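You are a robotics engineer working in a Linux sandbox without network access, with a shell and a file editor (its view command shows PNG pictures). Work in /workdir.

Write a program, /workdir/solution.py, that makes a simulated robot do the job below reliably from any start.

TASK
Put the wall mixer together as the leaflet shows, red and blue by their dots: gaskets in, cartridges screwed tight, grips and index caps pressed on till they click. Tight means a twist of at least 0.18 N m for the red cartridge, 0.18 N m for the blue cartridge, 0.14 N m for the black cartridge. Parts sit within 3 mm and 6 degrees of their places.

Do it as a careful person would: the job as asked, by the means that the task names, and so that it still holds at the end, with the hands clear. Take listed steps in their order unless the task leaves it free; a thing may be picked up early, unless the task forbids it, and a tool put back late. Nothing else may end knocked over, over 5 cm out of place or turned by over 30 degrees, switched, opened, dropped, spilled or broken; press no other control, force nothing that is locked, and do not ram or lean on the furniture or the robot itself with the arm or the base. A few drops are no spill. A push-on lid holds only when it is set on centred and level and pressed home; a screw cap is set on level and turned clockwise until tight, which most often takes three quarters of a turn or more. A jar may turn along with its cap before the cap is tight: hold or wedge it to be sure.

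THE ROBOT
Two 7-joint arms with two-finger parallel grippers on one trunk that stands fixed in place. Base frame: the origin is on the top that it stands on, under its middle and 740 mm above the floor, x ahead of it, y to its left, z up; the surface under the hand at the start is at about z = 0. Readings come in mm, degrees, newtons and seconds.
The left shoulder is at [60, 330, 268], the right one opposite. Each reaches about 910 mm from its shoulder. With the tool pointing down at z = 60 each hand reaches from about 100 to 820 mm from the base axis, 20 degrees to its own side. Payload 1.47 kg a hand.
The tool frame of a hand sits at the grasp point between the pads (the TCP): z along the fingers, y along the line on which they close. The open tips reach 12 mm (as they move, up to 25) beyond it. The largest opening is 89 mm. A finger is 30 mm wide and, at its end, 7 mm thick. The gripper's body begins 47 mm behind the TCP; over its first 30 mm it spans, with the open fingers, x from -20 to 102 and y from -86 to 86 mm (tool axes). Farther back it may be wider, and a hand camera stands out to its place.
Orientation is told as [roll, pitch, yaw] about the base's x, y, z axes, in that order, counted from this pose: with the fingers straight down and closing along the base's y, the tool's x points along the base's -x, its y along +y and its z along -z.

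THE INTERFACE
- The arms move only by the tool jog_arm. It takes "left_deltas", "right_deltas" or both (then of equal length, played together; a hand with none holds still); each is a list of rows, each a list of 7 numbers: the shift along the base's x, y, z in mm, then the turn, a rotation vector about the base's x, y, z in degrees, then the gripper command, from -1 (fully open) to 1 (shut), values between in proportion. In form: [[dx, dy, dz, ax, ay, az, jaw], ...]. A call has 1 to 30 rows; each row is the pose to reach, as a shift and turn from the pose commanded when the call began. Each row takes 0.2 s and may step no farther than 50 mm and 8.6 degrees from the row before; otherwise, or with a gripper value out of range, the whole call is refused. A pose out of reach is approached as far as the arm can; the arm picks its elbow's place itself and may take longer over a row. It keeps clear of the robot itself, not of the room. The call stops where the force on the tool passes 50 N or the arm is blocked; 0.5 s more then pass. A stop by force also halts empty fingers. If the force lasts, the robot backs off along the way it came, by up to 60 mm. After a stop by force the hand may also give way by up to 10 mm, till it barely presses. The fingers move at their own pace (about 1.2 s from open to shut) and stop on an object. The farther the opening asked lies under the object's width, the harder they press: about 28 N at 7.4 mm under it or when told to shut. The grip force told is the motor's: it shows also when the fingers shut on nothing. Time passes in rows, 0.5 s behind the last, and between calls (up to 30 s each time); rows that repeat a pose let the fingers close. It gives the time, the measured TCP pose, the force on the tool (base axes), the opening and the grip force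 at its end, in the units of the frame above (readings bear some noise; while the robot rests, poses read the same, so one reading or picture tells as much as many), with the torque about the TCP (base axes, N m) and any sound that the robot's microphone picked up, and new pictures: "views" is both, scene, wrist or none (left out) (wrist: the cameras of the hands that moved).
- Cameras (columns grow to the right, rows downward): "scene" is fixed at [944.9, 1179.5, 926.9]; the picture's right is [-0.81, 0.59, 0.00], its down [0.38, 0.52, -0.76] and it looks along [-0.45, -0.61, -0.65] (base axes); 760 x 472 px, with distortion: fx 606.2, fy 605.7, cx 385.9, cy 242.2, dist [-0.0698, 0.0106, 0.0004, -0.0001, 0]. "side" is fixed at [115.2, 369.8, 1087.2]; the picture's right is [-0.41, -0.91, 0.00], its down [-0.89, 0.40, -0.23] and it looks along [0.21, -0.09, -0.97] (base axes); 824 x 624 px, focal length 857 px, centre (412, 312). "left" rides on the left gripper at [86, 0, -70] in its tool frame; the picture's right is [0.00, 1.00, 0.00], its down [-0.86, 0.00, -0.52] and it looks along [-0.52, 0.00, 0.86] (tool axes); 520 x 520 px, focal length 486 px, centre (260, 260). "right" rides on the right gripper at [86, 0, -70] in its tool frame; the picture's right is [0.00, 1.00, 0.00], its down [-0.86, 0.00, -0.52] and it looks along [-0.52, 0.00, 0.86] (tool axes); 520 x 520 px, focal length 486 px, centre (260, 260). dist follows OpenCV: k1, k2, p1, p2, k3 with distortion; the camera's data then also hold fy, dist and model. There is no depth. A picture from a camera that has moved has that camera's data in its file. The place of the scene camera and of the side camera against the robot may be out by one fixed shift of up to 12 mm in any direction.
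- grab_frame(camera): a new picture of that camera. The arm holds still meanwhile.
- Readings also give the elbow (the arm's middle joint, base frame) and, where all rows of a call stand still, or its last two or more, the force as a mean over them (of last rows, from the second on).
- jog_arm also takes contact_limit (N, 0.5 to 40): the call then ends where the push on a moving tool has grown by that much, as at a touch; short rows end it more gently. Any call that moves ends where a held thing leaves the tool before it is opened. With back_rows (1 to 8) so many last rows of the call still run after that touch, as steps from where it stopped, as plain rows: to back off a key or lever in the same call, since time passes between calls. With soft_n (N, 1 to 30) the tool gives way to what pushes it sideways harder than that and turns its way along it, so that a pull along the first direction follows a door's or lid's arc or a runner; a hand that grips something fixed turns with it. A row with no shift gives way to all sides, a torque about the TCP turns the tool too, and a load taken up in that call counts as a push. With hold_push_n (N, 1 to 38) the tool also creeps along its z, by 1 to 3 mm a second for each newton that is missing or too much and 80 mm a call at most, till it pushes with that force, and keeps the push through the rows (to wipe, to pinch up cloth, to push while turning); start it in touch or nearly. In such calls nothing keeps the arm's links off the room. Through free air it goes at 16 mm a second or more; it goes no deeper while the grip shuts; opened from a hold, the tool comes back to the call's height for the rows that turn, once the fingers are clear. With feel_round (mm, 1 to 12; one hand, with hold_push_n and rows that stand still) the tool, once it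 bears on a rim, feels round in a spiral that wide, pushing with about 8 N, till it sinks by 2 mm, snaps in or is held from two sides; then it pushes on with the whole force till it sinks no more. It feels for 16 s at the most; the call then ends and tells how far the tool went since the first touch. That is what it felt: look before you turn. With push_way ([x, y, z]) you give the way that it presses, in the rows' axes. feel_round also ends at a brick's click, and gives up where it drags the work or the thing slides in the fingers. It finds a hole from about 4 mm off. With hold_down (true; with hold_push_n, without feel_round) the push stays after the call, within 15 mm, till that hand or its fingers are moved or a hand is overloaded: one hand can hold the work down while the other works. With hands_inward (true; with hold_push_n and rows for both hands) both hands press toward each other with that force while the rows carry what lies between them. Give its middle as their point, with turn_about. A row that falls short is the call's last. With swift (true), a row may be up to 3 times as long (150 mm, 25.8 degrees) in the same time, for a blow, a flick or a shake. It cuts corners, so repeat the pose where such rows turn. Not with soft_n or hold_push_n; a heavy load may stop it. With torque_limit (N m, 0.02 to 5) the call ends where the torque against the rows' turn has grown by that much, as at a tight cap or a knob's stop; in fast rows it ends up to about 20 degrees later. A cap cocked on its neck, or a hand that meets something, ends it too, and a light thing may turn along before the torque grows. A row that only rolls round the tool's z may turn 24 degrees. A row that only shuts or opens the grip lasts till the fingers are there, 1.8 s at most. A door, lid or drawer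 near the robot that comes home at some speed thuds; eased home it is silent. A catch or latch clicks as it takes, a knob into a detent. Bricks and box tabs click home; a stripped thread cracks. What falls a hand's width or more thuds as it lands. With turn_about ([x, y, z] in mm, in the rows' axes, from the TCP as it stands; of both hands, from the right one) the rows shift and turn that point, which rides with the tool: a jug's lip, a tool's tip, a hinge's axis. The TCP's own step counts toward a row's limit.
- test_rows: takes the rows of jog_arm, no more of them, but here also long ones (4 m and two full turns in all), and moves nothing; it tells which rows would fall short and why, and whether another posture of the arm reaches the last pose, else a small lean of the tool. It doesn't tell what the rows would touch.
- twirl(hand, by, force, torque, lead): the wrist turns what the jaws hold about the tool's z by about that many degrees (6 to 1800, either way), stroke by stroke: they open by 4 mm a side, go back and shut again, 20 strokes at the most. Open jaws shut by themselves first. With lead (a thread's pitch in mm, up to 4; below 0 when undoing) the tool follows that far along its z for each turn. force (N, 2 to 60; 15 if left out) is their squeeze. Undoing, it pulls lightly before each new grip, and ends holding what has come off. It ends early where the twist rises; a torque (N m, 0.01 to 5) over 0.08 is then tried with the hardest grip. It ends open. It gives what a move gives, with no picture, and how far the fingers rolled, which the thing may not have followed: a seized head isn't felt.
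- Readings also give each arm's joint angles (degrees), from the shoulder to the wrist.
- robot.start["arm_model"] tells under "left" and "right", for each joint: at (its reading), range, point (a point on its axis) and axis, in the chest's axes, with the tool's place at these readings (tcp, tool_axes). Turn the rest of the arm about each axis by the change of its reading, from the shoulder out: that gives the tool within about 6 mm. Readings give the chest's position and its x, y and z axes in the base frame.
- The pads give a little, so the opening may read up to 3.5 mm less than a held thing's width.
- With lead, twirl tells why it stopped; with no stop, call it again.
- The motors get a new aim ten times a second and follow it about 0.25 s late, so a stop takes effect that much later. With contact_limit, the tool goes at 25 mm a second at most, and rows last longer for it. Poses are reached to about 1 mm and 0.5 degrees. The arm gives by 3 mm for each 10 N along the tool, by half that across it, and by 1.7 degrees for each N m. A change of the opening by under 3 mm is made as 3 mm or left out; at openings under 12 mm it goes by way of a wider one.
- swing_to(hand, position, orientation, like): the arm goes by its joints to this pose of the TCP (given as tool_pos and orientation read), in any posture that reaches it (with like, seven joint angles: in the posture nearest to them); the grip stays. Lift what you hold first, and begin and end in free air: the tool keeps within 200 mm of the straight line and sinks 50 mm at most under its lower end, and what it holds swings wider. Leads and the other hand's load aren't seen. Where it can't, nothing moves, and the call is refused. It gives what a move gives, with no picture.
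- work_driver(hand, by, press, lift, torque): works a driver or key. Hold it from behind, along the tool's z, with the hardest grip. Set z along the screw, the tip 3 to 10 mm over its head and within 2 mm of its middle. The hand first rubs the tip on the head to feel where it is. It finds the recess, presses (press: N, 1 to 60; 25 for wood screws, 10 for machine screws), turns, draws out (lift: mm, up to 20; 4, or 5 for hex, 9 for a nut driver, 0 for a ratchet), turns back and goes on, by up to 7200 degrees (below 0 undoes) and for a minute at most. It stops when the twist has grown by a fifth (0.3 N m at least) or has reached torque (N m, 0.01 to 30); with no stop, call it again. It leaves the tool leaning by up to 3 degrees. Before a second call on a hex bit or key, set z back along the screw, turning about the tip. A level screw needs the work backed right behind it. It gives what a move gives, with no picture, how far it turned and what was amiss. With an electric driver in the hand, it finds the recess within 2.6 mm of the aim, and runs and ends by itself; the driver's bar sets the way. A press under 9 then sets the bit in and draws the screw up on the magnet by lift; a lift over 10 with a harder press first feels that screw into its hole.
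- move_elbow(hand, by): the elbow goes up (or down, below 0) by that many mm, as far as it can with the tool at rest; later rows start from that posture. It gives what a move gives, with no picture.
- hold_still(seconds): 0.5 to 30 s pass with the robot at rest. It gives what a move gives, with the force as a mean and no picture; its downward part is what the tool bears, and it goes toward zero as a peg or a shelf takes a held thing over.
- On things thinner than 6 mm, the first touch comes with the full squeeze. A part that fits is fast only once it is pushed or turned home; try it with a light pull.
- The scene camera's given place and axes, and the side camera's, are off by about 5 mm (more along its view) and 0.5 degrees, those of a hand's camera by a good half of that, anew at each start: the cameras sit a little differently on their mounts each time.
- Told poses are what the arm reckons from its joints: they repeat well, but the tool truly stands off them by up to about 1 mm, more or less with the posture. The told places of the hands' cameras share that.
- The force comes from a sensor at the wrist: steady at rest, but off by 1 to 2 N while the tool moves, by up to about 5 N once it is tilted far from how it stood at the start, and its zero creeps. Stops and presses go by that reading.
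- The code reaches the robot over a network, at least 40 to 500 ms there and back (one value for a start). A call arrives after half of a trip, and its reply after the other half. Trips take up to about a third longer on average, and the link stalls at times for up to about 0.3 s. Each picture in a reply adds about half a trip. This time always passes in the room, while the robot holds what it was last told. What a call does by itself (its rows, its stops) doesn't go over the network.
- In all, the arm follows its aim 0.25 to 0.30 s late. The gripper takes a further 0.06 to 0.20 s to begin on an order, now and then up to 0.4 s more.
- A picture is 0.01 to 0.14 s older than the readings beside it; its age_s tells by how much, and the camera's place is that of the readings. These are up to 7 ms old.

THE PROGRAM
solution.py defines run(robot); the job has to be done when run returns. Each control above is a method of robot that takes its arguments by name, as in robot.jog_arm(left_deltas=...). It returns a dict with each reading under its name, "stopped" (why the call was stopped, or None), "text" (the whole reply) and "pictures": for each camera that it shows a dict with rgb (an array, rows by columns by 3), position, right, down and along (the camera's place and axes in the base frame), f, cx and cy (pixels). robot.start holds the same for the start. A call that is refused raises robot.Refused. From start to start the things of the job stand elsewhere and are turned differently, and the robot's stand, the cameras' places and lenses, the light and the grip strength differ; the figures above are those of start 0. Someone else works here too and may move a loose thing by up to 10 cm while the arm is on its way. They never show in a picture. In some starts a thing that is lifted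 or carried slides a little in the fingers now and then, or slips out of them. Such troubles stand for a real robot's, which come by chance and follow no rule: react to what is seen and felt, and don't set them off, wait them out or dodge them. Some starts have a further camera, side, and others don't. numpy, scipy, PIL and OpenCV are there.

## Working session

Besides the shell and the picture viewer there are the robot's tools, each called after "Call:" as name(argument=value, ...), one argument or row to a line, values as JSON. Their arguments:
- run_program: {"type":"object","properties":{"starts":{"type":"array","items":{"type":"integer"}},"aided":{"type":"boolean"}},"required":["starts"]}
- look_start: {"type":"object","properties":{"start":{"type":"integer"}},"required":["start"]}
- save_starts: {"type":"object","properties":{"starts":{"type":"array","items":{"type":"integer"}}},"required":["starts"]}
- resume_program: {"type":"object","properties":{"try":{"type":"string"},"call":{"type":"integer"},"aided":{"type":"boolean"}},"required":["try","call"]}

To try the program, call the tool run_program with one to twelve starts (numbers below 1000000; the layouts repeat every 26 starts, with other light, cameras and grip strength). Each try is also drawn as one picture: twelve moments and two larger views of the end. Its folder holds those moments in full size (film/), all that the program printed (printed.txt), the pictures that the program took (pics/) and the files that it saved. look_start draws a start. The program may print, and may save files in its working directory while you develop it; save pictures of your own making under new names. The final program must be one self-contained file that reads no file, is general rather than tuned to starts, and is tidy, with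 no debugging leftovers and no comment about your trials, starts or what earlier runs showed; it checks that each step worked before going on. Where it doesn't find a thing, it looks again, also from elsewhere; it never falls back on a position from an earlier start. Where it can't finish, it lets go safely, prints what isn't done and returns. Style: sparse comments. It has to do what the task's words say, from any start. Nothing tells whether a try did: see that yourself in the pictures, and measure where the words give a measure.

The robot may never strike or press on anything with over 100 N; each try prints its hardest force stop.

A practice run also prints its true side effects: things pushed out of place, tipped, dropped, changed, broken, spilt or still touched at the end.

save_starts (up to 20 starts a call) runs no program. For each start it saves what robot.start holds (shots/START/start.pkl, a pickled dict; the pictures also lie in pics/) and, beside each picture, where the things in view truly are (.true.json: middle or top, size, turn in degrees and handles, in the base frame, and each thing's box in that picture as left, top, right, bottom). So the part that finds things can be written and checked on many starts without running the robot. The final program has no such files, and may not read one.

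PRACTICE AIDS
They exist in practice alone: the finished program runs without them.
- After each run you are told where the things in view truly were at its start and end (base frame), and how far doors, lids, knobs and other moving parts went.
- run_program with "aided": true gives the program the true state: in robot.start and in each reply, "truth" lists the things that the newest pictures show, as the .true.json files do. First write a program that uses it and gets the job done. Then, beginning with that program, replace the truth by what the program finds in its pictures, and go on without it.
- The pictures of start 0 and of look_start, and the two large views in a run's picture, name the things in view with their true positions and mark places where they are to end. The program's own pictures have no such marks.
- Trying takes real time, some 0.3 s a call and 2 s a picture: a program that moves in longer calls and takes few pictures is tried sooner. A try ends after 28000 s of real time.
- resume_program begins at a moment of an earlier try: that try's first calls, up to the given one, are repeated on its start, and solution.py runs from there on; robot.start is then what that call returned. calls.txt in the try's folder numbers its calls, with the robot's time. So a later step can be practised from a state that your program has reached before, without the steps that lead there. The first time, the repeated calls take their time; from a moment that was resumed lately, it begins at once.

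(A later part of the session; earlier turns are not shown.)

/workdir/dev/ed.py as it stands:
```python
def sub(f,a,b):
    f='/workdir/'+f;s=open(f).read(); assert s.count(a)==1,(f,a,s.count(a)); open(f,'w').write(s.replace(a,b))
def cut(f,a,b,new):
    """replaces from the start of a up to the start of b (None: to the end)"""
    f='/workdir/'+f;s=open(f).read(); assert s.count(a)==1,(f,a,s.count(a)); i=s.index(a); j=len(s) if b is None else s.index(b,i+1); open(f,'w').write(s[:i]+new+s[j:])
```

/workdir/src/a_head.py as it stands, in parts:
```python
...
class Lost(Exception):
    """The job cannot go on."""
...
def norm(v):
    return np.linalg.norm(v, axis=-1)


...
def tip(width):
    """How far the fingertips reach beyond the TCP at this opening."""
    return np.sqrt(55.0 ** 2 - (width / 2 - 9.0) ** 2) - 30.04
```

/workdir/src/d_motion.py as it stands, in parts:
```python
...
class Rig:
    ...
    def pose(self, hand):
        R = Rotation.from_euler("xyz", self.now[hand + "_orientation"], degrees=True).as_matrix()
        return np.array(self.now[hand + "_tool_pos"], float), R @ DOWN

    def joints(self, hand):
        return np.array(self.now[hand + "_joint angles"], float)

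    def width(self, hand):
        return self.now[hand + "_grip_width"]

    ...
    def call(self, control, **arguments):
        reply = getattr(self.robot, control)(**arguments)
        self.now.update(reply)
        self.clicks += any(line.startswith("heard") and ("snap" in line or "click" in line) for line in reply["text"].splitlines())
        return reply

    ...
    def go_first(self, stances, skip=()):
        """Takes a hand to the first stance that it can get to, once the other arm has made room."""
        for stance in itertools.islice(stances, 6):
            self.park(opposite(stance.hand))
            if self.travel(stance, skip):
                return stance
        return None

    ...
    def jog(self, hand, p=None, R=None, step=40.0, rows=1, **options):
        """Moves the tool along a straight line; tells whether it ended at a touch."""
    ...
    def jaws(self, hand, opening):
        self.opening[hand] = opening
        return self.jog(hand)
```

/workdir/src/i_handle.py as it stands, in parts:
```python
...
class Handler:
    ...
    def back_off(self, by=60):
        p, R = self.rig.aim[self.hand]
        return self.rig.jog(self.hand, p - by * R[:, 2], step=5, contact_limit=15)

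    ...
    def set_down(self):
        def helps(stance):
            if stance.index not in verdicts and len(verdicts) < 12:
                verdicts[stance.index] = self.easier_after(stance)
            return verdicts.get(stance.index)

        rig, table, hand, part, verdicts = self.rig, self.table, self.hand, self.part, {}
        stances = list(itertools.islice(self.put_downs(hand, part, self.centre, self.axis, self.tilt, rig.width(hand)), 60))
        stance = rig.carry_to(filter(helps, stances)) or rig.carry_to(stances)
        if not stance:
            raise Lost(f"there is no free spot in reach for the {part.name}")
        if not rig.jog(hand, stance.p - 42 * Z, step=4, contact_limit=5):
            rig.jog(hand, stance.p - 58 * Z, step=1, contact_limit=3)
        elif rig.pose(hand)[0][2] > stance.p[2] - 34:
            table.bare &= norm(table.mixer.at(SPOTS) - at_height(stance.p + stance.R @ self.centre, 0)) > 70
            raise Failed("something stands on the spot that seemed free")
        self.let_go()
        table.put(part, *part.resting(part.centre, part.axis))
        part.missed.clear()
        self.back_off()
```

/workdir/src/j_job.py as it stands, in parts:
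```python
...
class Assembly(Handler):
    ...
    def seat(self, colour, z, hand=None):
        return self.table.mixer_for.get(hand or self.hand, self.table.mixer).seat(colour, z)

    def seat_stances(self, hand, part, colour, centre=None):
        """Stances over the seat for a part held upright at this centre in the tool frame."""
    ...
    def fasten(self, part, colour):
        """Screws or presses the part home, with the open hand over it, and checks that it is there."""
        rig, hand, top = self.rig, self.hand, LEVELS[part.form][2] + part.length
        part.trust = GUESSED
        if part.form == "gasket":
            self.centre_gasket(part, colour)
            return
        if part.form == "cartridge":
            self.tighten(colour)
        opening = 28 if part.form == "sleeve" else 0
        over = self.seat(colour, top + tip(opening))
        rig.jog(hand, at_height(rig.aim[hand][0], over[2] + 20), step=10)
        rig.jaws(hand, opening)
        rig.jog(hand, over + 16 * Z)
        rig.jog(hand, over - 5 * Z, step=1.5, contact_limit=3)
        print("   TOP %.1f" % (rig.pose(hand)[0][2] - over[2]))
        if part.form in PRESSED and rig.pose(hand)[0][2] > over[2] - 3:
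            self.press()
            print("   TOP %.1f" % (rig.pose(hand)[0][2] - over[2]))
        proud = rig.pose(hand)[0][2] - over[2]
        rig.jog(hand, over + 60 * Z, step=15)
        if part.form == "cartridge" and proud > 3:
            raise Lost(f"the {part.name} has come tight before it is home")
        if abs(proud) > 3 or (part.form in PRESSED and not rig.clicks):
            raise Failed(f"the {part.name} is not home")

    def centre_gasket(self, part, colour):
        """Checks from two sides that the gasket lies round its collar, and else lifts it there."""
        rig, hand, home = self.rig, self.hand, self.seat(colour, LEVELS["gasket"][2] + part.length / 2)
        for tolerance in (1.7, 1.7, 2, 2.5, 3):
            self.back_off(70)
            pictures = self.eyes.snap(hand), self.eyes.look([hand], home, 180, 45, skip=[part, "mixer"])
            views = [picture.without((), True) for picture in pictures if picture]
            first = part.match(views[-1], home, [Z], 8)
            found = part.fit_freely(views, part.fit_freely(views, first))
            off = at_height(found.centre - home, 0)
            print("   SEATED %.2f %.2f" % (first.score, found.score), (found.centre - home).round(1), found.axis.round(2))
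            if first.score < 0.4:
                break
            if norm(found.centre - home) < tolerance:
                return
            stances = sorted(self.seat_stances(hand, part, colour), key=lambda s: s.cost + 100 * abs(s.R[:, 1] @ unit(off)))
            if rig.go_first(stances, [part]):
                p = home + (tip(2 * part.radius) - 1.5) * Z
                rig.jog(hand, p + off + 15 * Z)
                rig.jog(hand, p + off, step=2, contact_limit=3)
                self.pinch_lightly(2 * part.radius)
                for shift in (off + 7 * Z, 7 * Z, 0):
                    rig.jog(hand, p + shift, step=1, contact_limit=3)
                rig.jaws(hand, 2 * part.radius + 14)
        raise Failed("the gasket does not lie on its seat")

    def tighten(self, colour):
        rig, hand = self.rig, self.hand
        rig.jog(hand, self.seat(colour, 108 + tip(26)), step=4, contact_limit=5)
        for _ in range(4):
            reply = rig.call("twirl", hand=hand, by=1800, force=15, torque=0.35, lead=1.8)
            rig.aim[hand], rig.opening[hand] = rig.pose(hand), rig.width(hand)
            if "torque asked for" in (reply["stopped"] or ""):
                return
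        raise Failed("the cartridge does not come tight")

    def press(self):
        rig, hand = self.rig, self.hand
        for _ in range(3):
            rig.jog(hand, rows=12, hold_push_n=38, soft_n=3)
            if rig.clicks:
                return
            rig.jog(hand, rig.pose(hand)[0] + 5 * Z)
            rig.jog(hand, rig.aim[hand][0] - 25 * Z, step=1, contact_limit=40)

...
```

```bash
cd /workdir && cat > /tmp/e.py <<'EOF'
from ed import *
cut('src/j_job.py','    def tighten(self, colour):','    def press(self):','''    def tighten(self, part, colour):
        rig, hand, hexagon = self.rig, self.hand, self.seat(colour, 108 + tip(26))
        rig.jog(hand, hexagon, step=4, contact_limit=5)
        for _ in range(6):
            stopped = rig.call("twirl", hand=hand, by=1800, force=15, torque=0.35, lead=1.8)["stopped"] or ""
            rig.aim[hand], rig.opening[hand] = rig.pose(hand), rig.width(hand)
            if "torque asked for" in stopped:
                return
            if stopped:
                cramped = rig.joints(hand)
                rig.jaws(hand, 2 * part.radius + 14)
                self.back_off(40)
                stances = [s for s in self.seat_stances(hand, part, colour) if np.abs(s.q - cramped).max() > 30]
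                rig.go_first(sorted(stances, key=lambda s: np.abs(s.q[2::2]).sum()), [part])
                rig.jog(hand, hexagon - 2 * Z, step=4, contact_limit=5)
        raise Lost(f"the {part.name} does not come tight")

''')
sub('src/j_job.py','self.tighten(colour)','self.tighten(part, colour)')
sub('src/i_handle.py','stance.p[2] - 34','stance.p[2] - 26')
EOF
PYTHONPATH=dev python3 /tmp/e.py;./build dev/hook.py; dev/show 043_start34 'STEP grip red 0' 'STEP grip red 4' 200 | grep -v "^#" ; dev/show 043_start27 'STEP sleeve red 3' 'STEP sleeve blue 0' 200 | grep -v "^#"; grep -h -B1 SEATED runs/043*/printed.txt | grep -v "^--" | paste - - | sed 's/  */ /g' | cut -c22-150
```

```text
1909 solution.py
STEP grip red 0
put confirm grip [157.2 273.3  15. ] [0. 0. 1.] moved 0.9 true red banded grip off [0.8 0.7 0. ] tilt 0
PLAN left stand pitch,bank [-15.   0.] tilt -15.0 held [ 0.   0.  16.3] spare 14 cost 45 red 15 cpu 0.8
put easier_after grip [333.   -8.3  15. ] [0. 0. 1.] moved 331.9 
put easier_after grip [333.   -8.3  15. ] [0. 0. 1.] moved 0.0 
put easier_after grip [396.8  55.2  15. ] [0. 0. 1.] moved 90.0 
put easier_after grip [333.   -8.3  15. ] [0. 0. 1.] moved 90.0 
put easier_after grip [396.8  55.2  15. ] [0. 0. 1.] moved 90.0 
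put easier_after grip [396.8  55.2  15. ] [0. 0. 1.] moved 0.0 
put let_go grip [397.2  55.7  14.9] [-0.  0.  1.] moved 0.6 
put set_down grip [397.2  55.7  15. ] [0. 0. 1.] moved 0.1 
STEP grip red 1
put confirm grip [397.4  55.6  15. ] [0. 0. 1.] moved 0.2 true red banded grip off [0.6 0.4 0. ] tilt 0
PLAN left fit pitch,bank [0. 0.] tilt 0.0 held [ 0.   0.  14.3] spare 14 cost -22 red 14 cpu 0.7
grip,red seat: the fingers missed the grip; trying again
STEP grip red 2
STEP grip red 3
EXAMINE grip [397.  56.  15.] Sighting(score=np.float64(0.013714514778017953),centre=array([380.76718132, 75.03304374, 15.54265586]),axis=array([ 0.70324466,-0.01116672,-0.71086022]))
EXAMINE grip [367. 111.  15.] Sighting(score=np.float64(0.6410291935926602),centre=array([366.72730812,111.7017531 , 15.77675289]),axis=array([ 6.81972737e-04,-6.59984299e-03, 9.99977988e-01]))
put examine grip [366.8 111.6  15. ] [0. 0. 1.] moved 63.8 true red banded grip off [0.2 0.4 0. ] tilt 0
put confirm grip [366.5 111.4  15. ] [0. 0. 1.] moved 0.3 true red banded grip off [0.5 0.6 0. ] tilt 0
PLAN left fit pitch,bank [0. 0.] tilt 0.0 held [ 0.   0.  14.3] spare 14 cost -15 red 15 cpu 0.8
FOOT 127.9
FOOT 127.8
put let_go grip [479.6 336.6 142.8] [-0.01 -0.01  1.  ] moved 282.6 
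TOP 1.4
TOP 0.1
put install grip [479.7 337.6 141.5] [0. 0. 1.] moved 1.6 
STEP diverter grip black 0
put confirm black diverter grip [230.4 178.7  14. ] [0. 0. 1.] moved 0.3 true black diverter grip off [-0.4  0.3  0. ] tilt 0
PLAN left fit pitch,bank [0. 0.] tilt 0.0 held [ 0.   0.  17.4] spare 14 cost -23 red 0 cpu 0.8
FOOT 126.6
FOOT 126.8
put let_go black diverter grip [424.8 281.6 140.8] [-0.02 -0.01  1.  ] moved 253.8 
TOP 1.6
TOP 0.1
put install black diverter grip [424.5 282.5 139.5] [0. 0. 1.] moved 1.6 
STEP grip blue 0
put confirm grip [302.8 107.5  15. ] [0. 0. 1.] moved 0.2 true blue banded grip off [0.2 0.5 0. ] tilt 0
PLAN left fit pitch,bank [0. 0.] tilt 0.0 held [ 0.   0.  14.3] spare 14 cost -22 red -15 cpu 0.7
FOOT 127.6
FOOT 126.5
put let_go grip [369.  227.1 141.5] [-0.   -0.01  1.  ] moved 186.2 
TOP 0.3
TOP 0.1
put install grip [369.2 227.5 141.5] [0. 0. 1.] moved 0.5 
STEP cap red 0
put confirm red cap [512.5 724.2   5.2] [0. 0. 1.] moved 0.6 true red index cap off [-0.5  0.8 -0.2] tilt 0
PLAN left fit pitch,bank [0. 0.] tilt 0.0 held [ 0.   0.  21.7] spare 14 cost -14 red 0 cpu 0.4
FOOT 151.8
FOOT 151.9
put let_go red cap [479.4 337.7 157.2] [-0.02 -0.02  1.  ] moved 416.7 
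TOP 2.2
TOP 0.3
put install red cap [479.7 337.6 155.2] [0. 0. 1.] moved 1.9 
STEP cap blue 0
put confirm blue cap [710.3 605.6   5.2] [0. 0. 1.] moved 0.5 true blue index cap off [-0.3  0.4 -0.2] tilt 0
PLAN left fit pitch,bank [0. 0.] tilt 0.0 held [ 0.   0.  21.7] spare 14 cost -14 red 0 cpu 0.3
FOOT 151.6
FOOT 150.3
put let_go blue cap [368.7 227.4 155.6] [-0.02 -0.01  1.  ] moved 531.3 
TOP 1.2
TOP 0.2
put install blue cap [369.2 227.5 155.2] [0. 0. 1.] moved 0.6 

SUMMARY t=1251 cpu=77 [grip red 1 #291] the fingers missed the grip
STEP sleeve red 3
EXAMINE sleeve [ 252. -725.   17.] Sighting(score=np.float64(0.010971240793298191),centre=array([ 250.7921285 ,-712.08398912,  16.77033869]),axis=array([ 0.60970322, 0.33571496,-0.71802329]))
EXAMINE sleeve [ 335. -740.   16.] Sighting(score=np.float64(0.5073015260877032),centre=array([ 335.78927254,-740.1865876 ,  14.7771427 ]),axis=array([ 0.00379716,-0.0031214 ,-0.99998792]))
put examine sleeve [ 335.5 -740.    15.6] [-0. -0. -1.] moved 84.8 true chrome sleeve off [-0.5  0.   0.4] tilt 180
put confirm sleeve [ 335.4 -740.1   15.6] [-0. -0. -1.] moved 0.2 true chrome sleeve off [-0.4  0.1  0.4] tilt 180
PLAN right lay pitch,bank [60.  0.] tilt -30.0 held [-3.  -0.  18.5] spare 14 cost 179 red 0 cpu 1.1
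put easier_after sleeve [ 171.3 -679.7   20.1] [-0.87  0.5  -0.03] moved 174.9 
put easier_after sleeve [ 411.4 -589.9   20.1] [-0.5   0.87 -0.03] moved 256.3 
put let_go sleeve [ 411.1 -589.9   20.8] [-0.5   0.87  0.01] moved 0.8 
put set_down sleeve [ 411.1 -589.9   20. ] [-0.5   0.87 -0.03] moved 0.8 
STEP sleeve red 4
EXAMINE sleeve [ 411. -590.   20.] Sighting(score=np.float64(0.4717107953112803),centre=array([ 413.07522433,-588.71079046,  21.05921335]),axis=array([-0.50012441, 0.86587076,-0.01197536]))
put examine sleeve [ 413.2 -588.7   20.2] [-0.5   0.87 -0.01] moved 2.4 true chrome sleeve off [-0.2 -0.3  0.8] tilt 90
PLAN right stand pitch,bank [-23.   0.] tilt 67.5 held [-6.4 -0.  12.9] spare 14 cost 84 red 0 cpu 0.5
put easier_after sleeve [ 411.4 -589.9   15.5] [0. 0. 1.] moved 5.2 
put let_go sleeve [ 411.4 -590.6   15.3] [0.01 0.   1.  ] moved 0.7 
put set_down sleeve [ 411.4 -590.6   15.5] [0. 0. 1.] moved 0.2 
STEP sleeve red 5
put confirm sleeve [ 412.  -590.2   15.5] [0. 0. 1.] moved 0.6 true chrome sleeve off [ 0.  -0.8  0.5] tilt 0
PLAN right fit pitch,bank [0. 0.] tilt 0.0 held [ 0.   0.  17.3] spare 14 cost -23 red 0 cpu 0.7
FOOT 87.9
put let_go sleeve [ 300.3 -271.6  103.4] [-0. -0.  1.] moved 348.8 
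TOP 0.3
put install sleeve [ 300.2 -271.8  103.5] [0. 0. 1.] moved 0.2 
STEP sleeve black 0
unconfirmed sleeve
STEP sleeve black 1
EXAMINE sleeve [ 156. -327.   16.] Sighting(score=np.float64(0.5576466242472331),centre=array([ 155.93093261,-326.93153154,  15.2956733 ]),axis=array([-0.00643248,-0.00412651, 0.9999708 ]))
put examine sleeve [ 155.9 -327.    15.5] [0. 0. 1.] moved 0.3 true chrome sleeve off [ 0.1 -0.   0.5] tilt 0
put nudge sleeve [ 160.8 -299.4   15.5] [0. 0. 1.] moved 28.0 
put nudge sleeve [ 155.9 -327.    15.5] [0. 0. 1.] moved 28.0 
put nudge sleeve [ 151.1 -299.4   15.5] [0. 0. 1.] moved 28.0 
put nudge sleeve [ 155.9 -327.    15.5] [0. 0. 1.] moved 28.0 
put nudge sleeve [ 141.9 -302.7   15.5] [0. 0. 1.] moved 28.0 
put nudge sleeve [ 155.9 -327.    15.5] [0. 0. 1.] moved 28.0 
put nudge sleeve [ 134.5 -309.    15.5] [0. 0. 1.] moved 28.0 
put nudge sleeve [ 155.9 -327.    15.5] [0. 0. 1.] moved 28.0 
put nudge sleeve [ 141.9 -351.2   15.5] [0. 0. 1.] moved 28.0 
put nudge sleeve [ 155.9 -327.    15.5] [0. 0. 1.] moved 28.0 
put nudge sleeve [ 151.1 -354.5   15.5] [0. 0. 1.] moved 28.0 
put nudge sleeve [ 155.9 -327.    15.5] [0. 0. 1.] moved 28.0 
put nudge sleeve [ 160.8 -354.5   15.5] [0. 0. 1.] moved 28.0 
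put nudge sleeve [ 155.9 -327.    15.5] [0. 0. 1.] moved 28.0 
put nudge sleeve [ 151.1 -299.4   15.5] [0. 0. 1.] moved 28.0 
unconfirmed sleeve
STEP sleeve black 2
EXAMINE sleeve [ 151. -299.   16.] Sighting(score=np.float64(0.5378101407940966),centre=array([ 152.40366015,-300.78653683,  15.56823074]),axis=array([-0.00988539,-0.00533133, 0.99993693]))
put examine sleeve [ 152.3 -300.9   15.5] [0. 0. 1.] moved 1.9 true chrome sleeve off [-0.3 -0.1  0.5] tilt 0
PLAN right stand pitch,bank [-30.   0.] tilt -30.0 held [-3.7 -0.  20.7] spare 10 cost 79 red 0 cpu 1.1
put easier_after sleeve [ 441.8 -109.9   15.5] [0. 0. 1.] moved 346.9 
put easier_after sleeve [ 441.8 -109.9   15.5] [0. 0. 1.] moved 0.0 
put easier_after sleeve [ 231.3 -739.7   15.5] [0. 0. 1.] moved 664.1 
put easier_after sleeve [ 441.8 -109.9   15.5] [0. 0. 1.] moved 664.1 
put easier_after sleeve [ 441.8 -109.9   15.5] [0. 0. 1.] moved 0.0 
put easier_after sleeve [ 441.8 -109.9   15.5] [0. 0. 1.] moved 0.0 
put easier_after sleeve [ 231.3 -739.7   15.5] [0. 0. 1.] moved 664.1 
put let_go sleeve [ 441.8 -109.7   20.8] [-0. -0.  1.] moved 664.3 
put set_down sleeve [ 441.8 -109.7   15.5] [0. 0. 1.] moved 5.3 
STEP sleeve black 3
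put confirm sleeve [ 441.6 -112.3   15.5] [0. 0. 1.] moved 2.6 true chrome sleeve off [0.4 0.3 0.5] tilt 0
PLAN right fit pitch,bank [0. 0.] tilt 0.0 held [ 0.   0.  17.3] spare 14 cost -23 red 0 cpu 0.7
FOOT 87.7
put let_go sleeve [ 300.4 -349.8  103.2] [-0.  0.  1.] moved 289.9 
TOP 0.6
put install sleeve [ 300.1 -349.8  103.5] [0. 0. 1.] moved 0.4 
 fibre gasket [-0.2 -0.2 98. ] t0;	 SEATED 0.74 0.78 [ 0.1 -0.4 0.8] [ 0. -0.07 1. ]
 fibre gasket [-0.1 -0.2 98. ] t0;	 SEATED 0.78 0.82 [-0.1 0. 0.3] [-0.02 -0.04 1. ]
 fibre gasket [ 0.2 -0.9 99. ] t5;	 SEATED 0.74 0.85 [ 0.1 -0.3 2. ] [0.06 0.06 1. ]
 fibre gasket [ 0.2 -0.9 98. ] t0;	 SEATED 0.76 0.86 [ 0.1 -0.3 1. ] [-0.06 0.06 1. ]
 fibre gasket [ 0.7 1.1 100. ] t7;	 SEATED 0.75 0.77 [0.7 0.5 0.7] [-0.02 0.28 0.96]
 fibre gasket [-0.2 0. 98. ] t0;	 SEATED 0.77 0.79 [0.4 0. 1.4] [0.17 0.01 0.99]
 fibre gasket [-0.7 0. 98. ] t0;	 SEATED 0.78 0.86 [-0.5 -0.3 0.7] [-0.06 -0.06 1. ]
 fibre gasket [-0.2 0.9 98. ] t0;	 SEATED 0.78 0.86 [0.1 0.1 2.7] [-0.04 0.11 0.99]
 fibre gasket [-0.2 0.9 98. ] t0;	 SEATED 0.73 0.88 [-0.4 -0.1 0.7] [-0.07 -0.01 1. ]
 fibre gasket [ 0.3 1.1 98. ] t0;	 SEATED 0.79 0.82 [ 0.4 -0.4 1.7] [0.06 0.02 1. ]
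 fibre gasket [ 0.3 1.1 98. ] t0;	 SEATED 0.79 0.81 [0.3 0. 1.6] [-0.03 0.02 1. ]
 fibre gasket [-0.1 0.5 98. ] t0;	 SEATED 0.78 0.88 [0.5 0. 0.5] [ 0.02 -0.01 1. ]
 fibre gasket [ 0.2 -0.2 98. ] t0;	 SEATED 0.82 0.89 [0.4 0. 1.7] [0.09 0.09 0.99]
 fibre gasket [ 0.2 -0.2 98. ] t0;	 SEATED 0.80 0.86 [-0.2 -0. 0.6] [-0.05 0.05 1. ]
 fibre gasket [-0.1 -0.1 98. ] t0;	 SEATED 0.79 0.83 [ 0.3 -0.1 1.4] [0.01 0.05 1. ]
 fibre gasket [-0.1 -0.1 98. ] t0;	 SEATED 0.74 0.89 [ 0.3 -0.2 -0.2] [-0.03 0.03 1. ]
 fibre gasket [-0.1 0.5 98. ] t0;	 SEATED 0.77 0.83 [0.6 0.4 0.6] [0.04 0.01 1. ]
 fibre gasket [-1.1 0.1 98. ] t0;	 SEATED 0.84 0.90 [-0. 0.3 1.4] [0.02 0.12 0.99]
 fibre gasket [-0.7 0.4 98. ] t0;	 SEATED 0.77 0.85 [ 0. -0.2 0.8] [-0.02 -0.04 1. ]
 fibre gasket [-0.2 0.5 98. ] t0;	 SEATED 0.76 0.85 [ 0. -0. 0.4] [0.01 0.01 1. ]
```

```bash
cd /workdir && cat > /tmp/e.py <<'EOF'
from ed import *
sub('src/j_job.py','(1.7, 1.7, 2, 2.5, 3)','(1.5, 1.5, 1.8, 2.1, 2.4)')
sub('src/j_job.py','if norm(found.centre - home) < tolerance:','if norm((found.centre - home) * [1, 1, 0.5]) < tolerance:')
EOF
PYTHONPATH=dev python3 /tmp/e.py;./build dev/hook.py
```

```text
1909 solution.py
```

Call:
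run_program(
  starts=[29,35,36,37,38,39,40,41],
  aided=true,
)

```text
start 29: the program ran to its end; ended at 1135 s after 378 calls; force stops 0; side effects: none; picture: runs/044_start29/film.png
truly, at the start (base frame, mm): fibre gasket middle [161.0, -99.0, 20.0], turned -122.0 degrees; chrome sleeve middle [111.0, -449.0, 16.0], turned 90.0 degrees; fibre gasket middle [123.0, -158.0, 20.0], turned -122.0 degrees; chrome sleeve middle [82.0, -520.0, 16.0], turned -151.0 degrees; chrome sleeve middle [186.0, -437.0, 16.0], turned -68.0 degrees; red cartridge middle [338.0, -187.0, 13.0], turned -129.0 degrees; red banded grip middle [269.0, -742.0, 15.0], turned 104.0 degrees; red index cap middle [314.0, 30.0, 5.0], turned -88.0 degrees; blue cartridge middle [353.0, -78.0, 13.0], turned 54.0 degrees; blue banded grip middle [340.0, -555.0, 15.0], turned -45.0 degrees; blue index cap middle [352.0, -20.0, 5.0], turned 123.0 degrees; black cartridge middle [189.0, -158.0, 32.0], turned -88.0 degrees; black diverter grip middle [194.0, -636.0, 14.0], turned 95.0 degrees; pipe elbow middle [640.0, 210.0, 24.0], turned 120.0 degrees; cartridge block middle [164.0, -143.0, 11.0], turned -122.0 degrees; wall mixer leaflet middle [517.0, -392.0, 133.0], turned -92.0 degrees
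truly, at the end (base frame, mm): chrome sleeve middle [301.0, -350.0, 104.0], turned 90.0 degrees; chrome sleeve middle [300.0, -428.0, 104.0], turned -106.0 degrees; chrome sleeve middle [301.0, -272.0, 104.0], turned -38.0 degrees; red banded grip middle [300.0, -272.0, 142.0], turned 150.0 degrees; red index cap middle [300.0, -272.0, 156.0], turned -179.0 degrees; blue cartridge middle [300.0, -428.0, 112.0], turned 119.0 degrees; blue banded grip middle [300.0, -428.0, 142.0], turned -60.0 degrees; blue index cap middle [300.0, -428.0, 156.0], turned 18.0 degrees; black cartridge middle [300.0, -350.0, 111.0], turned -150.0 degrees; black diverter grip middle [300.0, -350.0, 140.0], turned 122.0 degrees
                                                                                                                                                                                                                                                                                                                                                                                                                                                                                                                                                                                                                                                                                                                                                                                                                                                                                                                                                                                                                                                                                                                                                                                                                                                                                                                                                                                                                                                                                                                                                                                                                                                                                                                                               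                                                                                                                                                                                                                                                                                                                                                                                                                                                                                                                                                                                                                                                                                                                                                                                           
SUMMARY t=1134 cpu=69 [grip red 0 #266] unconfirmed grip

start 35: the program ran to its end; ended at 1130 s after 442 calls; force stops 0; side effects: none; picture: runs/044_start35/film.png
truly, at the start (base frame, mm): fibre gasket middle [120.0, -135.0, 20.0], turned -100.0 degrees; chrome sleeve middle [81.0, -465.0, 16.0], turned 65.0 degrees; fibre gasket middle [107.0, -203.0, 20.0], turned -100.0 degrees; chrome sleeve middle [202.0, -481.0, 16.0], turned -33.0 degrees; chrome sleeve middle [351.0, -575.0, 16.0], turned 22.0 degrees; red cartridge middle [378.0, -261.0, 16.0], turned 21.0 degrees; red banded grip middle [401.0, -718.0, 15.0], turned 137.0 degrees; red index cap middle [24.0, -82.0, 5.0], turned 47.0 degrees; blue cartridge middle [295.0, -157.0, 13.0], turned -126.0 degrees; blue banded grip middle [238.0, -557.0, 15.0], turned -140.0 degrees; blue index cap middle [238.0, -1.0, 5.0], turned 65.0 degrees; black cartridge middle [360.0, -154.0, 13.0], turned 98.0 degrees; black diverter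 grip middle [216.0, -635.0, 14.0], turned -121.0 degrees; cartridge block middle [139.0, -174.0, 11.0], turned -100.0 degrees
truly, at the end (base frame, mm): fibre gasket middle [300.0, -272.0, 98.0], turned -163.0 degrees; chrome sleeve middle [300.0, -428.0, 104.0], turned 50.0 degrees; fibre gasket middle [300.0, -428.0, 98.0], turned -175.0 degrees; chrome sleeve middle [300.0, -349.0, 104.0], turned 27.0 degrees; chrome sleeve middle [300.0, -272.0, 104.0], turned 82.0 degrees; red cartridge middle [300.0, -272.0, 112.0], turned -63.0 degrees; red banded grip middle [300.0, -272.0, 142.0], turned 167.0 degrees; red index cap middle [300.0, -272.0, 156.0], turned 17.0 degrees; blue cartridge middle [300.0, -428.0, 112.0], turned -17.0 degrees; blue banded grip middle [300.0, -428.0, 142.0], turned -96.0 degrees; blue index cap middle [300.0, -428.0, 156.0], turned 48.0 degrees; black cartridge middle [300.0, -350.0, 111.0], turned -180.0 degrees; black diverter grip middle [300.0, -350.0, 140.0], turned -76.0 degrees
                                                                                                                                                                                                                                                                                                                                                                                                                                                                                                                                                                                                                                                                                                                                                                                                                                                                                                                                                                                                                                                                                                                                                                                                                                                                                                                                                                                                              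                                                                                                                                                                                                                                                                                                                                                                                                                                                                                                                                                                                                                                                                                                                                                                                                                                                                                                                                                                                                                                                                                                        
SUMMARY t=1130 cpu=75 [gasket red 0 #45] the part slipped out of the fingers

start 36: the program ran to its end; ended at 1220 s after 394 calls; force stops 0; side effects: none; picture: runs/044_start36/film.png
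truly, at the start (base frame, mm): fibre gasket middle [428.0, 586.0, 20.0], turned -152.0 degrees; chrome sleeve middle [238.0, 388.0, 16.0], turned 179.0 degrees; fibre gasket middle [367.0, 553.0, 20.0], turned -152.0 degrees; chrome sleeve middle [194.0, 107.0, 16.0], turned 46.0 degrees; chrome sleeve middle [102.0, -25.0, 16.0], turned -162.0 degrees; red cartridge middle [371.0, 493.0, 32.0], turned -152.0 degrees; red banded grip middle [191.0, -86.0, 15.0], turned 10.0 degrees; red index cap middle [472.0, 733.0, 5.0], turned 39.0 degrees; blue cartridge middle [614.0, 510.0, 13.0], turned 41.0 degrees; blue banded grip middle [130.0, 143.0, 15.0], turned -96.0 degrees; blue index cap middle [553.0, 630.0, 5.0], turned 132.0 degrees; black cartridge middle [454.0, 340.0, 13.0], turned 96.0 degrees; black diverter grip middle [265.0, -28.0, 14.0], turned -72.0 degrees; wall mixer leaflet middle [553.0, 121.0, 133.0], turned -121.0 degrees; cartridge block middle [410.0, 547.0, 11.0], turned -152.0 degrees
truly, at the end (base frame, mm): fibre gasket middle [263.0, 192.0, 98.0], turned 117.0 degrees; chrome sleeve middle [263.0, 192.0, 104.0], turned 134.0 degrees; fibre gasket middle [374.0, 302.0, 98.0], turned -175.0 degrees; chrome sleeve middle [374.0, 302.0, 104.0], turned 61.0 degrees; chrome sleeve middle [319.0, 247.0, 104.0], turned -102.0 degrees; red cartridge middle [373.0, 303.0, 114.0], turned -115.0 degrees; red banded grip middle [373.0, 303.0, 144.0], turned 45.0 degrees; red index cap middle [373.0, 303.0, 158.0], turned -1.0 degrees; blue cartridge middle [263.0, 192.0, 112.0], turned -83.0 degrees; blue banded grip middle [263.0, 192.0, 141.0], turned -97.0 degrees; blue index cap middle [263.0, 192.0, 156.0], turned -3.0 degrees; black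 cartridge middle [318.0, 247.0, 111.0], turned -58.0 degrees; black diverter grip middle [318.0, 247.0, 140.0], turned -59.0 degrees
                                                                                                                                                                                                                                                                                                                                                                                                                                                                                                                                                                                                                                                                                                                                                                                                                                                                                                                                                                                                                                                                                                                                                                                                                                                                                                                                                                                                                                                                                                                                                                                                                                                                                                                                                                                                                                                                                                                                                                                                                                                                                                                                                                                                                                                                                                                                                          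                                                                                                                                                                                                                  
SUMMARY t=1220 cpu=55

start 37: the program ran to its end; ended at 983 s after 338 calls; force stops 0; side effects: none; picture: runs/044_start37/film.png
truly, at the start (base frame, mm): fibre gasket middle [504.0, 526.0, 20.0], turned -142.0 degrees; chrome sleeve middle [165.0, 254.0, 16.0], turned -105.0 degrees; fibre gasket middle [449.0, 483.0, 20.0], turned -142.0 degrees; chrome sleeve middle [217.0, 352.0, 16.0], turned -80.0 degrees; chrome sleeve middle [67.0, 159.0, 16.0], turned -81.0 degrees; red cartridge middle [614.0, 354.0, 13.0], turned 152.0 degrees; red banded grip middle [173.0, -14.0, 15.0], turned -108.0 degrees; red index cap middle [672.0, 660.0, 5.0], turned 164.0 degrees; blue cartridge middle [564.0, 613.0, 13.0], turned -148.0 degrees; blue banded grip middle [251.0, 126.0, 15.0], turned 98.0 degrees; blue index cap middle [661.0, 554.0, 5.0], turned 2.0 degrees; black cartridge middle [510.0, 461.0, 32.0], turned -108.0 degrees; black diverter grip middle [313.0, -86.0, 14.0], turned -91.0 degrees; wall mixer leaflet middle [590.0, 58.0, 133.0], turned -145.0 degrees; cartridge block middle [493.0, 484.0, 11.0], turned -142.0 degrees
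truly, at the end (base frame, mm): fibre gasket middle [334.0, 193.0, 98.0], turned 127.0 degrees; chrome sleeve middle [390.0, 247.0, 104.0], turned -120.0 degrees; fibre gasket middle [444.0, 303.0, 98.0], turned -172.0 degrees; chrome sleeve middle [444.0, 302.0, 104.0], turned -80.0 degrees; chrome sleeve middle [334.0, 192.0, 104.0], turned -52.0 degrees; red cartridge middle [444.0, 303.0, 112.0], turned -47.0 degrees; red banded grip middle [444.0, 303.0, 142.0], turned -47.0 degrees; red index cap middle [444.0, 303.0, 156.0], turned 58.0 degrees; blue cartridge middle [334.0, 192.0, 112.0], turned -21.0 degrees; blue banded grip middle [334.0, 192.0, 142.0], turned 128.0 degrees; blue index cap middle [334.0, 192.0, 156.0], turned -43.0 degrees; black cartridge middle [389.0, 247.0, 111.0], turned -168.0 degrees; black diverter grip middle [389.0, 247.0, 140.0], turned -45.0 degrees
                                                                                                                                                                                                                                                                                                                                                                                                                                                                                                                                                                                                                                                                                                                                                                                                                                                                                                                                                                                                                                                                                                                                                                                                                                                                                                                                                                                                                                                                                                                                                      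                                                                                                                                                                                                                                                                                                                                                                                                                                                                                                                                                                                                                                                                                                                                                                                                                                                                                                                                                                                                                       
SUMMARY t=983 cpu=42

start 38: the program ran to its end; ended at 1038 s after 332 calls; force stops 0; side effects: none; picture: runs/044_start38/film.png
truly, at the start (base frame, mm): fibre gasket middle [492.0, 580.0, 20.0], turned -158.0 degrees; chrome sleeve middle [248.0, 349.0, 16.0], turned -34.0 degrees; fibre gasket middle [427.0, 554.0, 20.0], turned -158.0 degrees; chrome sleeve middle [226.0, 179.0, 16.0], turned 3.0 degrees; chrome sleeve middle [193.0, 273.0, 16.0], turned -122.0 degrees; red cartridge middle [590.0, 371.0, 13.0], turned -85.0 degrees; red banded grip middle [138.0, 86.0, 15.0], turned 128.0 degrees; red index cap middle [562.0, 665.0, 5.0], turned -47.0 degrees; blue cartridge middle [536.0, 539.0, 32.0], turned -141.0 degrees; blue banded grip middle [253.0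, 62.0, 15.0], turned -107.0 degrees; blue index cap middle [637.0, 465.0, 5.0], turned -57.0 degrees; black cartridge middle [480.0, 516.0, 32.0], turned -124.0 degrees; black diverter grip middle [209.0, -2.0, 14.0], turned 15.0 degrees; cartridge block middle [469.0, 543.0, 11.0], turned -158.0 degrees; wall mixer leaflet middle [512.0, 40.0, 133.0], turned -145.0 degrees
truly, at the end (base frame, mm): fibre gasket middle [334.0, 192.0, 98.0], turned 124.0 degrees; chrome sleeve middle [390.0, 247.0, 104.0], turned -49.0 degrees; fibre gasket middle [444.0, 303.0, 98.0], turned 157.0 degrees; chrome sleeve middle [334.0, 192.0, 104.0], turned 48.0 degrees; chrome sleeve middle [444.0, 302.0, 104.0], turned -136.0 degrees; red cartridge middle [444.0, 303.0, 112.0], turned 57.0 degrees; red banded grip middle [444.0, 303.0, 142.0], turned 158.0 degrees; red index cap middle [444.0, 303.0, 156.0], turned -48.0 degrees; blue cartridge middle [334.0, 192.0, 112.0], turned 132.0 degrees; blue banded grip middle [334.0, 192.0, 142.0], turned -62.0 degrees; blue index cap middle [334.0, 192.0, 156.0], turned -43.0 degrees; black cartridge middle [389.0, 247.0, 111.0], turned 176.0 degrees; black diverter grip middle [389.0, 247.0, 140.0], turned 46.0 degrees
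                                                                                                                                                                                                                                                                                                                                                                                                                                                                                                                                                                                                                                                                                                                                                                                                                                                                                                                                                                                                                                                                                                                                                                                                                                                                                                                                                                                                                                                                                                                                                                                                                                                                                                                                                                                                                                                                                                                                                                                                                                                                                                                                                                                                                                                                                                                                                                                                                                                                                                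                                                                            
SUMMARY t=1038 cpu=36

start 39: the program ran to its end; ended at 1205 s after 463 calls; force stops 0; side effects: none; picture: runs/044_start39/film.png
truly, at the start (base frame, mm): fibre gasket middle [99.0, -123.0, 20.0], turned -64.0 degrees; chrome sleeve middle [182.0, -396.0, 16.0], turned 70.0 degrees; fibre gasket middle [130.0, -186.0, 20.0], turned -64.0 degrees; chrome sleeve middle [77.0, -466.0, 16.0], turned 85.0 degrees; chrome sleeve middle [87.0, -651.0, 16.0], turned 49.0 degrees; red cartridge middle [319.0, -172.0, 13.0], turned 37.0 degrees; red banded grip middle [246.0, -706.0, 15.0], turned 108.0 degrees; red index cap middle [249.0, 4.0, 5.0], turned 113.0 degrees; blue cartridge middle [269.0, -83.0, 13.0], turned 113.0 degrees; blue banded grip middle [194.0, -582.0, 15.0], turned -141.0 degrees; blue index cap middle [452.0, -19.0, 5.0], turned 13.0 degrees; black cartridge middle [184.0, -67.0, 13.0], turned 85.0 degrees; black diverter grip middle [357.0, -576.0, 14.0], turned 157.0 degrees; cartridge block middle [138.0, -144.0, 11.0], turned -64.0 degrees; wall mixer leaflet middle [533.0, -383.0, 133.0], turned -93.0 degrees
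truly, at the end (base frame, mm): fibre gasket middle [300.0, -272.0, 98.0], turned -165.0 degrees; chrome sleeve middle [299.0, -272.0, 104.0], turned 56.0 degrees; fibre gasket middle [299.0, -428.0, 98.0], turned -107.0 degrees; chrome sleeve middle [300.0, -428.0, 104.0], turned -127.0 degrees; chrome sleeve middle [300.0, -350.0, 104.0], turned 64.0 degrees; red cartridge middle [300.0, -272.0, 112.0], turned 117.0 degrees; red banded grip middle [300.0, -272.0, 142.0], turned 168.0 degrees; red index cap middle [300.0, -272.0, 156.0], turned 21.0 degrees; blue cartridge middle [300.0, -428.0, 112.0], turned -139.0 degrees; blue banded grip middle [300.0, -428.0, 142.0], turned -111.0 degrees; blue index cap middle [300.0, -428.0, 156.0], turned -108.0 degrees; black cartridge middle [300.0, -350.0, 111.0], turned -88.0 degrees; black diverter grip middle [300.0, -350.0, 140.0], turned 156.0 degrees
                                                                                                                                                                                                                                                                                                                                                                                                                                                                                                                                                                                                                                                                                                                                                                                                                                                                                                                                                                                                                                                                                                                                                                                                                                                                                                                                                                                                                                                                                                                                        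                                                                                                                                                                                                                                                                                                                                                                                                                                                                                                                                                                                                                                                                                                                                                                                           
SUMMARY t=1205 cpu=90 [sleeve blue 0 #260] the part slipped out of the fingers | [sleeve blue 2 #283] the fingers did not get down to the sleeve | [sleeve blue 4 #300] the part slipped out of the fingers | [cap blue 0 #427] the fingers missed the blue cap

start 40: the program ran to its end; ended at 1315 s after 466 calls; force stops 0; side effects: none; picture: runs/044_start40/film.png
truly, at the start (base frame, mm): fibre gasket middle [528.0, 614.0, 20.0], turned -149.0 degrees; chrome sleeve middle [351.0, 417.0, 16.0], turned -25.0 degrees; fibre gasket middle [468.0, 578.0, 20.0], turned -149.0 degrees; chrome sleeve middle [211.0, 121.0, 16.0], turned 176.0 degrees; chrome sleeve middle [311.0, 29.0, 16.0], turned -110.0 degrees; red cartridge middle [577.0, 307.0, 13.0], turned 163.0 degrees; red banded grip middle [281.0, -70.0, 15.0], turned -4.0 degrees; red index cap middle [768.0, 652.0, 5.0], turned -24.0 degrees; blue cartridge middle [751.0, 418.0, 13.0], turned -41.0 degrees; blue banded grip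 middle [263.0, 197.0, 15.0], turned 145.0 degrees; blue index cap middle [697.0, 394.0, 5.0], turned 127.0 degrees; black cartridge middle [634.0, 498.0, 13.0], turned -36.0 degrees; black diverter grip middle [127.0, 238.0, 14.0], turned 70.0 degrees; wall mixer leaflet middle [641.0, 110.0, 133.0], turned -138.0 degrees; cartridge block middle [511.0, 573.0, 11.0], turned -149.0 degrees
truly, at the end (base frame, mm): fibre gasket middle [369.0, 228.0, 98.0], turned 179.0 degrees; chrome sleeve middle [425.0, 283.0, 104.0], turned -55.0 degrees; fibre gasket middle [479.0, 338.0, 98.0], turned 180.0 degrees; chrome sleeve middle [369.0, 228.0, 104.0], turned -169.0 degrees; chrome sleeve middle [479.0, 338.0, 104.0], turned -65.0 degrees; red cartridge middle [479.0, 338.0, 112.0], turned -153.0 degrees; red banded grip middle [479.0, 338.0, 142.0], turned 26.0 degrees; red index cap middle [479.0, 338.0, 156.0], turned -51.0 degrees; blue cartridge middle [369.0, 228.0, 112.0], turned 86.0 degrees; blue banded grip middle [369.0, 228.0, 142.0], turned 175.0 degrees; blue index cap middle [369.0, 228.0, 156.0], turned 38.0 degrees; black cartridge middle [424.0, 283.0, 111.0], turned 75.0 degrees; black diverter grip middle [424.0, 283.0, 140.0], turned 133.0 degrees
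                                                                                                                                                                                                                                                                                                                                                                                                                                                                                                                                                                                                                                                                                                                                                                                                                                                                                                                                                                                                                                                                                                                                                                                                                                                                                                                                                                                                                                                                                                                                                                                                                                                                                                                                                                                                                                                                                                                                                                                                                                                                                                                                                                                                                                                                                                                                                                                                                                                                      
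SUMMARY t=1315 cpu=88 [gasket red 0 #46] the part slipped out of the fingers | [grip red 0 #324] the fingers missed the grip

start 41: the program ran to its end; ended at 1181 s after 374 calls; force stops 0; side effects: none; picture: runs/044_start41/film.png
truly, at the start (base frame, mm): fibre gasket middle [447.0, 530.0, 20.0], turned -110.0 degrees; chrome sleeve middle [277.0, 276.0, 16.0], turned 30.0 degrees; fibre gasket middle [423.0, 464.0, 20.0], turned -110.0 degrees; chrome sleeve middle [216.0, 395.0, 16.0], turned 17.0 degrees; chrome sleeve middle [105.0, 159.0, 16.0], turned 164.0 degrees; red cartridge middle [531.0, 329.0, 13.0], turned -26.0 degrees; red banded grip middle [190.0, 8.0, 15.0], turned 29.0 degrees; red index cap middle [669.0, 613.0, 5.0], turned -153.0 degrees; blue cartridge middle [714.0, 515.0, 13.0], turned -112.0 degrees; blue banded grip middle [263.0, 72.0, 15.0], turned -151.0 degrees; blue index cap middle [710.0, 423.0, 5.0], turned -149.0 degrees; black cartridge middle [649.0, 365.0, 13.0], turned -122.0 degrees; black diverter grip middle [190.0, 136.0, 14.0], turned 46.0 degrees; wall mixer leaflet middle [532.0, 12.0, 133.0], turned -133.0 degrees; cartridge block middle [459.0, 488.0, 11.0], turned -110.0 degrees
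truly, at the end (base frame, mm): fibre gasket middle [444.0, 303.0, 98.0], turned -155.0 degrees; chrome sleeve middle [333.0, 192.0, 104.0], turned 29.0 degrees; fibre gasket middle [334.0, 192.0, 98.0], turned -121.0 degrees; chrome sleeve middle [389.0, 248.0, 104.0], turned -91.0 degrees; chrome sleeve middle [445.0, 303.0, 104.0], turned 178.0 degrees; red cartridge middle [444.0, 303.0, 112.0], turned 44.0 degrees; red banded grip middle [444.0, 303.0, 142.0], turned 74.0 degrees; red index cap middle [444.0, 303.0, 156.0], turned -122.0 degrees; blue cartridge middle [334.0, 192.0, 112.0], turned 88.0 degrees; blue banded grip middle [334.0, 192.0, 142.0], turned -121.0 degrees; blue index cap middle [334.0, 192.0, 156.0], turned -119.0 degrees; black cartridge middle [389.0, 247.0, 111.0], turned 29.0 degrees; black diverter grip middle [389.0, 247.0, 140.0], turned 90.0 degrees
                                                                                                                                                                                                                                                                                                                                                                                                                                                                                                                                                                                                                                                                                                                                                                                                                                                                                                                                                                                                                                                                                                                                                                                                                                                                                                                                                                                                                                                                                                                                                         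                                                                                                                                                                                                                                                                                                                                                                                                                                                                                                                                                                                                                                                                                                                                                                                                                                                                                                                                                                                                                   
SUMMARY t=1181 cpu=56
```

```bash
cd /workdir && grep -B1 SEATED runs/044_start36/printed.txt | head -3;  dev/show 044_start36 'STEP cartridge red 0' 'STEP cartridge black 0' 420 | tail -22; dev/show 044_start29 'STEP cartridge black 0' 'STEP cartridge blue 0' 420 | tail -14 | cut -c1-260; grep -h "rose to" runs/044*/printed.txt | sed 's/.* w \([0-9.]*\) .*rolled: \([0-9]*\).*/\1:\2/' | tr '\n' ' '
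```

```text
   pic 20 centre_gasket fibre gasket [ 0.2 -1.  98. ] t0;
   SEATED 0.80 0.85 [-0.1 -0.3  0.4] [-0.05  0.07  1.  ]
--
#91 190 j l [369.9,492.6,93.8] [0,0,60] F [0.3,0.1,0.4] w 45.1 0.0 c6 
#92 194 j l [370.2,493.0,49.3] [0,0,60] F [0.1,0.4,0.3] w 45.1 0.2 c5 
#93 196 j l [370.2,493.0,49.3] [0,0,60] F [0.3,0.5,0.4] w 26.0 24.5  
#94 198 j l [370.2,492.7,65.5] [0,0,60] F [0.0,0.4,-0.6] w 26.0 24.8 c15 
#95 200 j l [370.5,493.0,109.4] [0,0,60] F [0.3,0.2,-0.7] w 26.0 24.7 c15 
#96 205 j l [373.6,302.4,162.6] [0,0,45] F [0.2,0.5,-0.6] w 26.0 25.1  
#97 207 j l [374.2,302.8,147.4] [0,0,45] F [0.0,0.2,-0.5] w 26.0 24.9 c4 
#98 209 j l [374.2,303.0,139.6] [0,0,45] F [-0.2,0.5,-0.3] w 26.0 24.6 c3 ['stopped in row 8 (left hand): the force on the tool changed by as much as was asked']
FOOT 96.3
#99 227 j l [373.1,303.0,134.4] [0,-1,44] F [6.9,9.1,5.8] w 26.0 24.3 {'hold_push_n': 16,'feel_round': 3} ['the left tool went since the first touch: [-0.3,-0.3,-0.6]']
FOOT 91.1
put let_go red cartridge [373.4 303.3 117.1] [-0.01 -0.01  1.  ] moved 208.1 
#100 230 j l [373.1,303.0,134.4] [0,-1,44] F [0.0,0.3,-0.1] w 39.9 0.1  
#101 231 j l [369.2,300.7,127.9] [0,0,44] F [0.0,0.6,0.0] w 39.9 0.1 c5 
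#102 291 twirl l [373.5,303.4,124.5] [0,0,144] q [21,-22,-16,156,-8,46,-25]  F [-0.3,0.4,-0.1] w 44.7 0.1 {'by': 1800,'force': 15,'torque': 0.35,'lead': 1.8} ['fingers rolled: 620.0','strokes: 6','stopped: the twist at the wrist rose to the torque asked for']
#103 294 j l [373.2,303.4,181.7] [0,0,144] F [-0.2,0.5,-0.4] w 44.7 0.1  
#104 296 j l [373.3,303.5,181.5] [0,0,144] F [-0.2,0.2,-0.1] w 0.0 21.8  
#105 297 j l [373.5,303.3,177.8] [0,0,144] F [-0.1,0.5,0.0] w 0.0 21.5  
#106 300 j l [373.6,303.1,164.4] [0,0,144] F [-0.3,0.6,0.3] w 0.0 21.6 c3 ['stopped in row 11 (left hand): the force on the tool changed by as much as was asked']
TOP 2.7
#107 302 j l [373.4,302.9,221.4] [0,0,144] F [-0.2,0.4,-0.2] w 0.0 21.3  
put install red cartridge [373.8 303.  111.5] [0. 0. 1.] moved 5.6 
#159 429 j r [300.4,-349.5,146.9] [0,0,-60] F [0.1,0.3,-0.5] w 25.9 24.8 c4 
#160 432 j r [300.2,-349.9,133.9] [0,0,-60] F [-0.3,0.4,0.1] w 25.9 24.6 c3 ['stopped in row 11 (right hand): the force on the tool changed by as much as was asked']
FOOT 91.0
put let_go black cartridge [ 300.2 -350.   117. ] [0. 0. 1.] moved 237.5 
#161 434 j r [300.2,-349.9,133.8] [0,0,-60] F [-0.3,0.5,-0.1] w 40.0 0.0  
#162 435 j r [300.1,-349.9,132.9] [0,0,-60] F [-0.1,0.4,-0.5] w 40.0 0.0 c5 
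#163 508 twirl r [300.0,-349.8,128.8] [0,0,179] q [-97,-40,69,147,-135,-59,120]  F [0.0,0.7,0.0] w 39.2 0.2 {'by': 1800,'force': 15,'torque': 0.35,'lead': 1.8} ['fingers rolled: 1028.0','strokes: 8','stopped: the twist at the wrist rose to the torque asked for
#164 510 j r [299.9,-349.7,181.5] [0,0,179] F [-0.3,0.6,-0.1] w 39.2 0.1  
#165 512 j r [300.0,-349.9,181.3] [0,0,179] F [-0.3,0.6,-0.1] w 0.0 20.9  
#166 514 j r [300.3,-350.2,177.5] [0,0,179] F [-0.3,0.3,0.1] w 0.0 20.9  
#167 517 j r [300.5,-350.1,161.8] [0,0,179] F [-0.5,0.4,0.7] w 0.0 22.5 c3 ['stopped in row 13 (right hand): the force on the tool changed by as much as was asked']
TOP 0.1
#168 518 j r [300.3,-350.2,221.8] [0,0,179] F [-0.4,0.6,0.0] w 0.0 20.9  
put install black cartridge [ 300.4 -350.   111.5] [0. 0. 1.] moved 5.5 
45.2:1086 39.2:1028 41.9:40 43.2:1079 39.6:1072 45.4:1082 44.7:620 43.7:1082 42.4:1082 45.3:1088 45.3:69 44.0:41 45.3:131 41.6:107 39.1:29 39.2:85 42.8:1059 39.2:1072 39.2:131 39.6:137 39.2:112 44.3:42 39.6:107 42.5:10 
```

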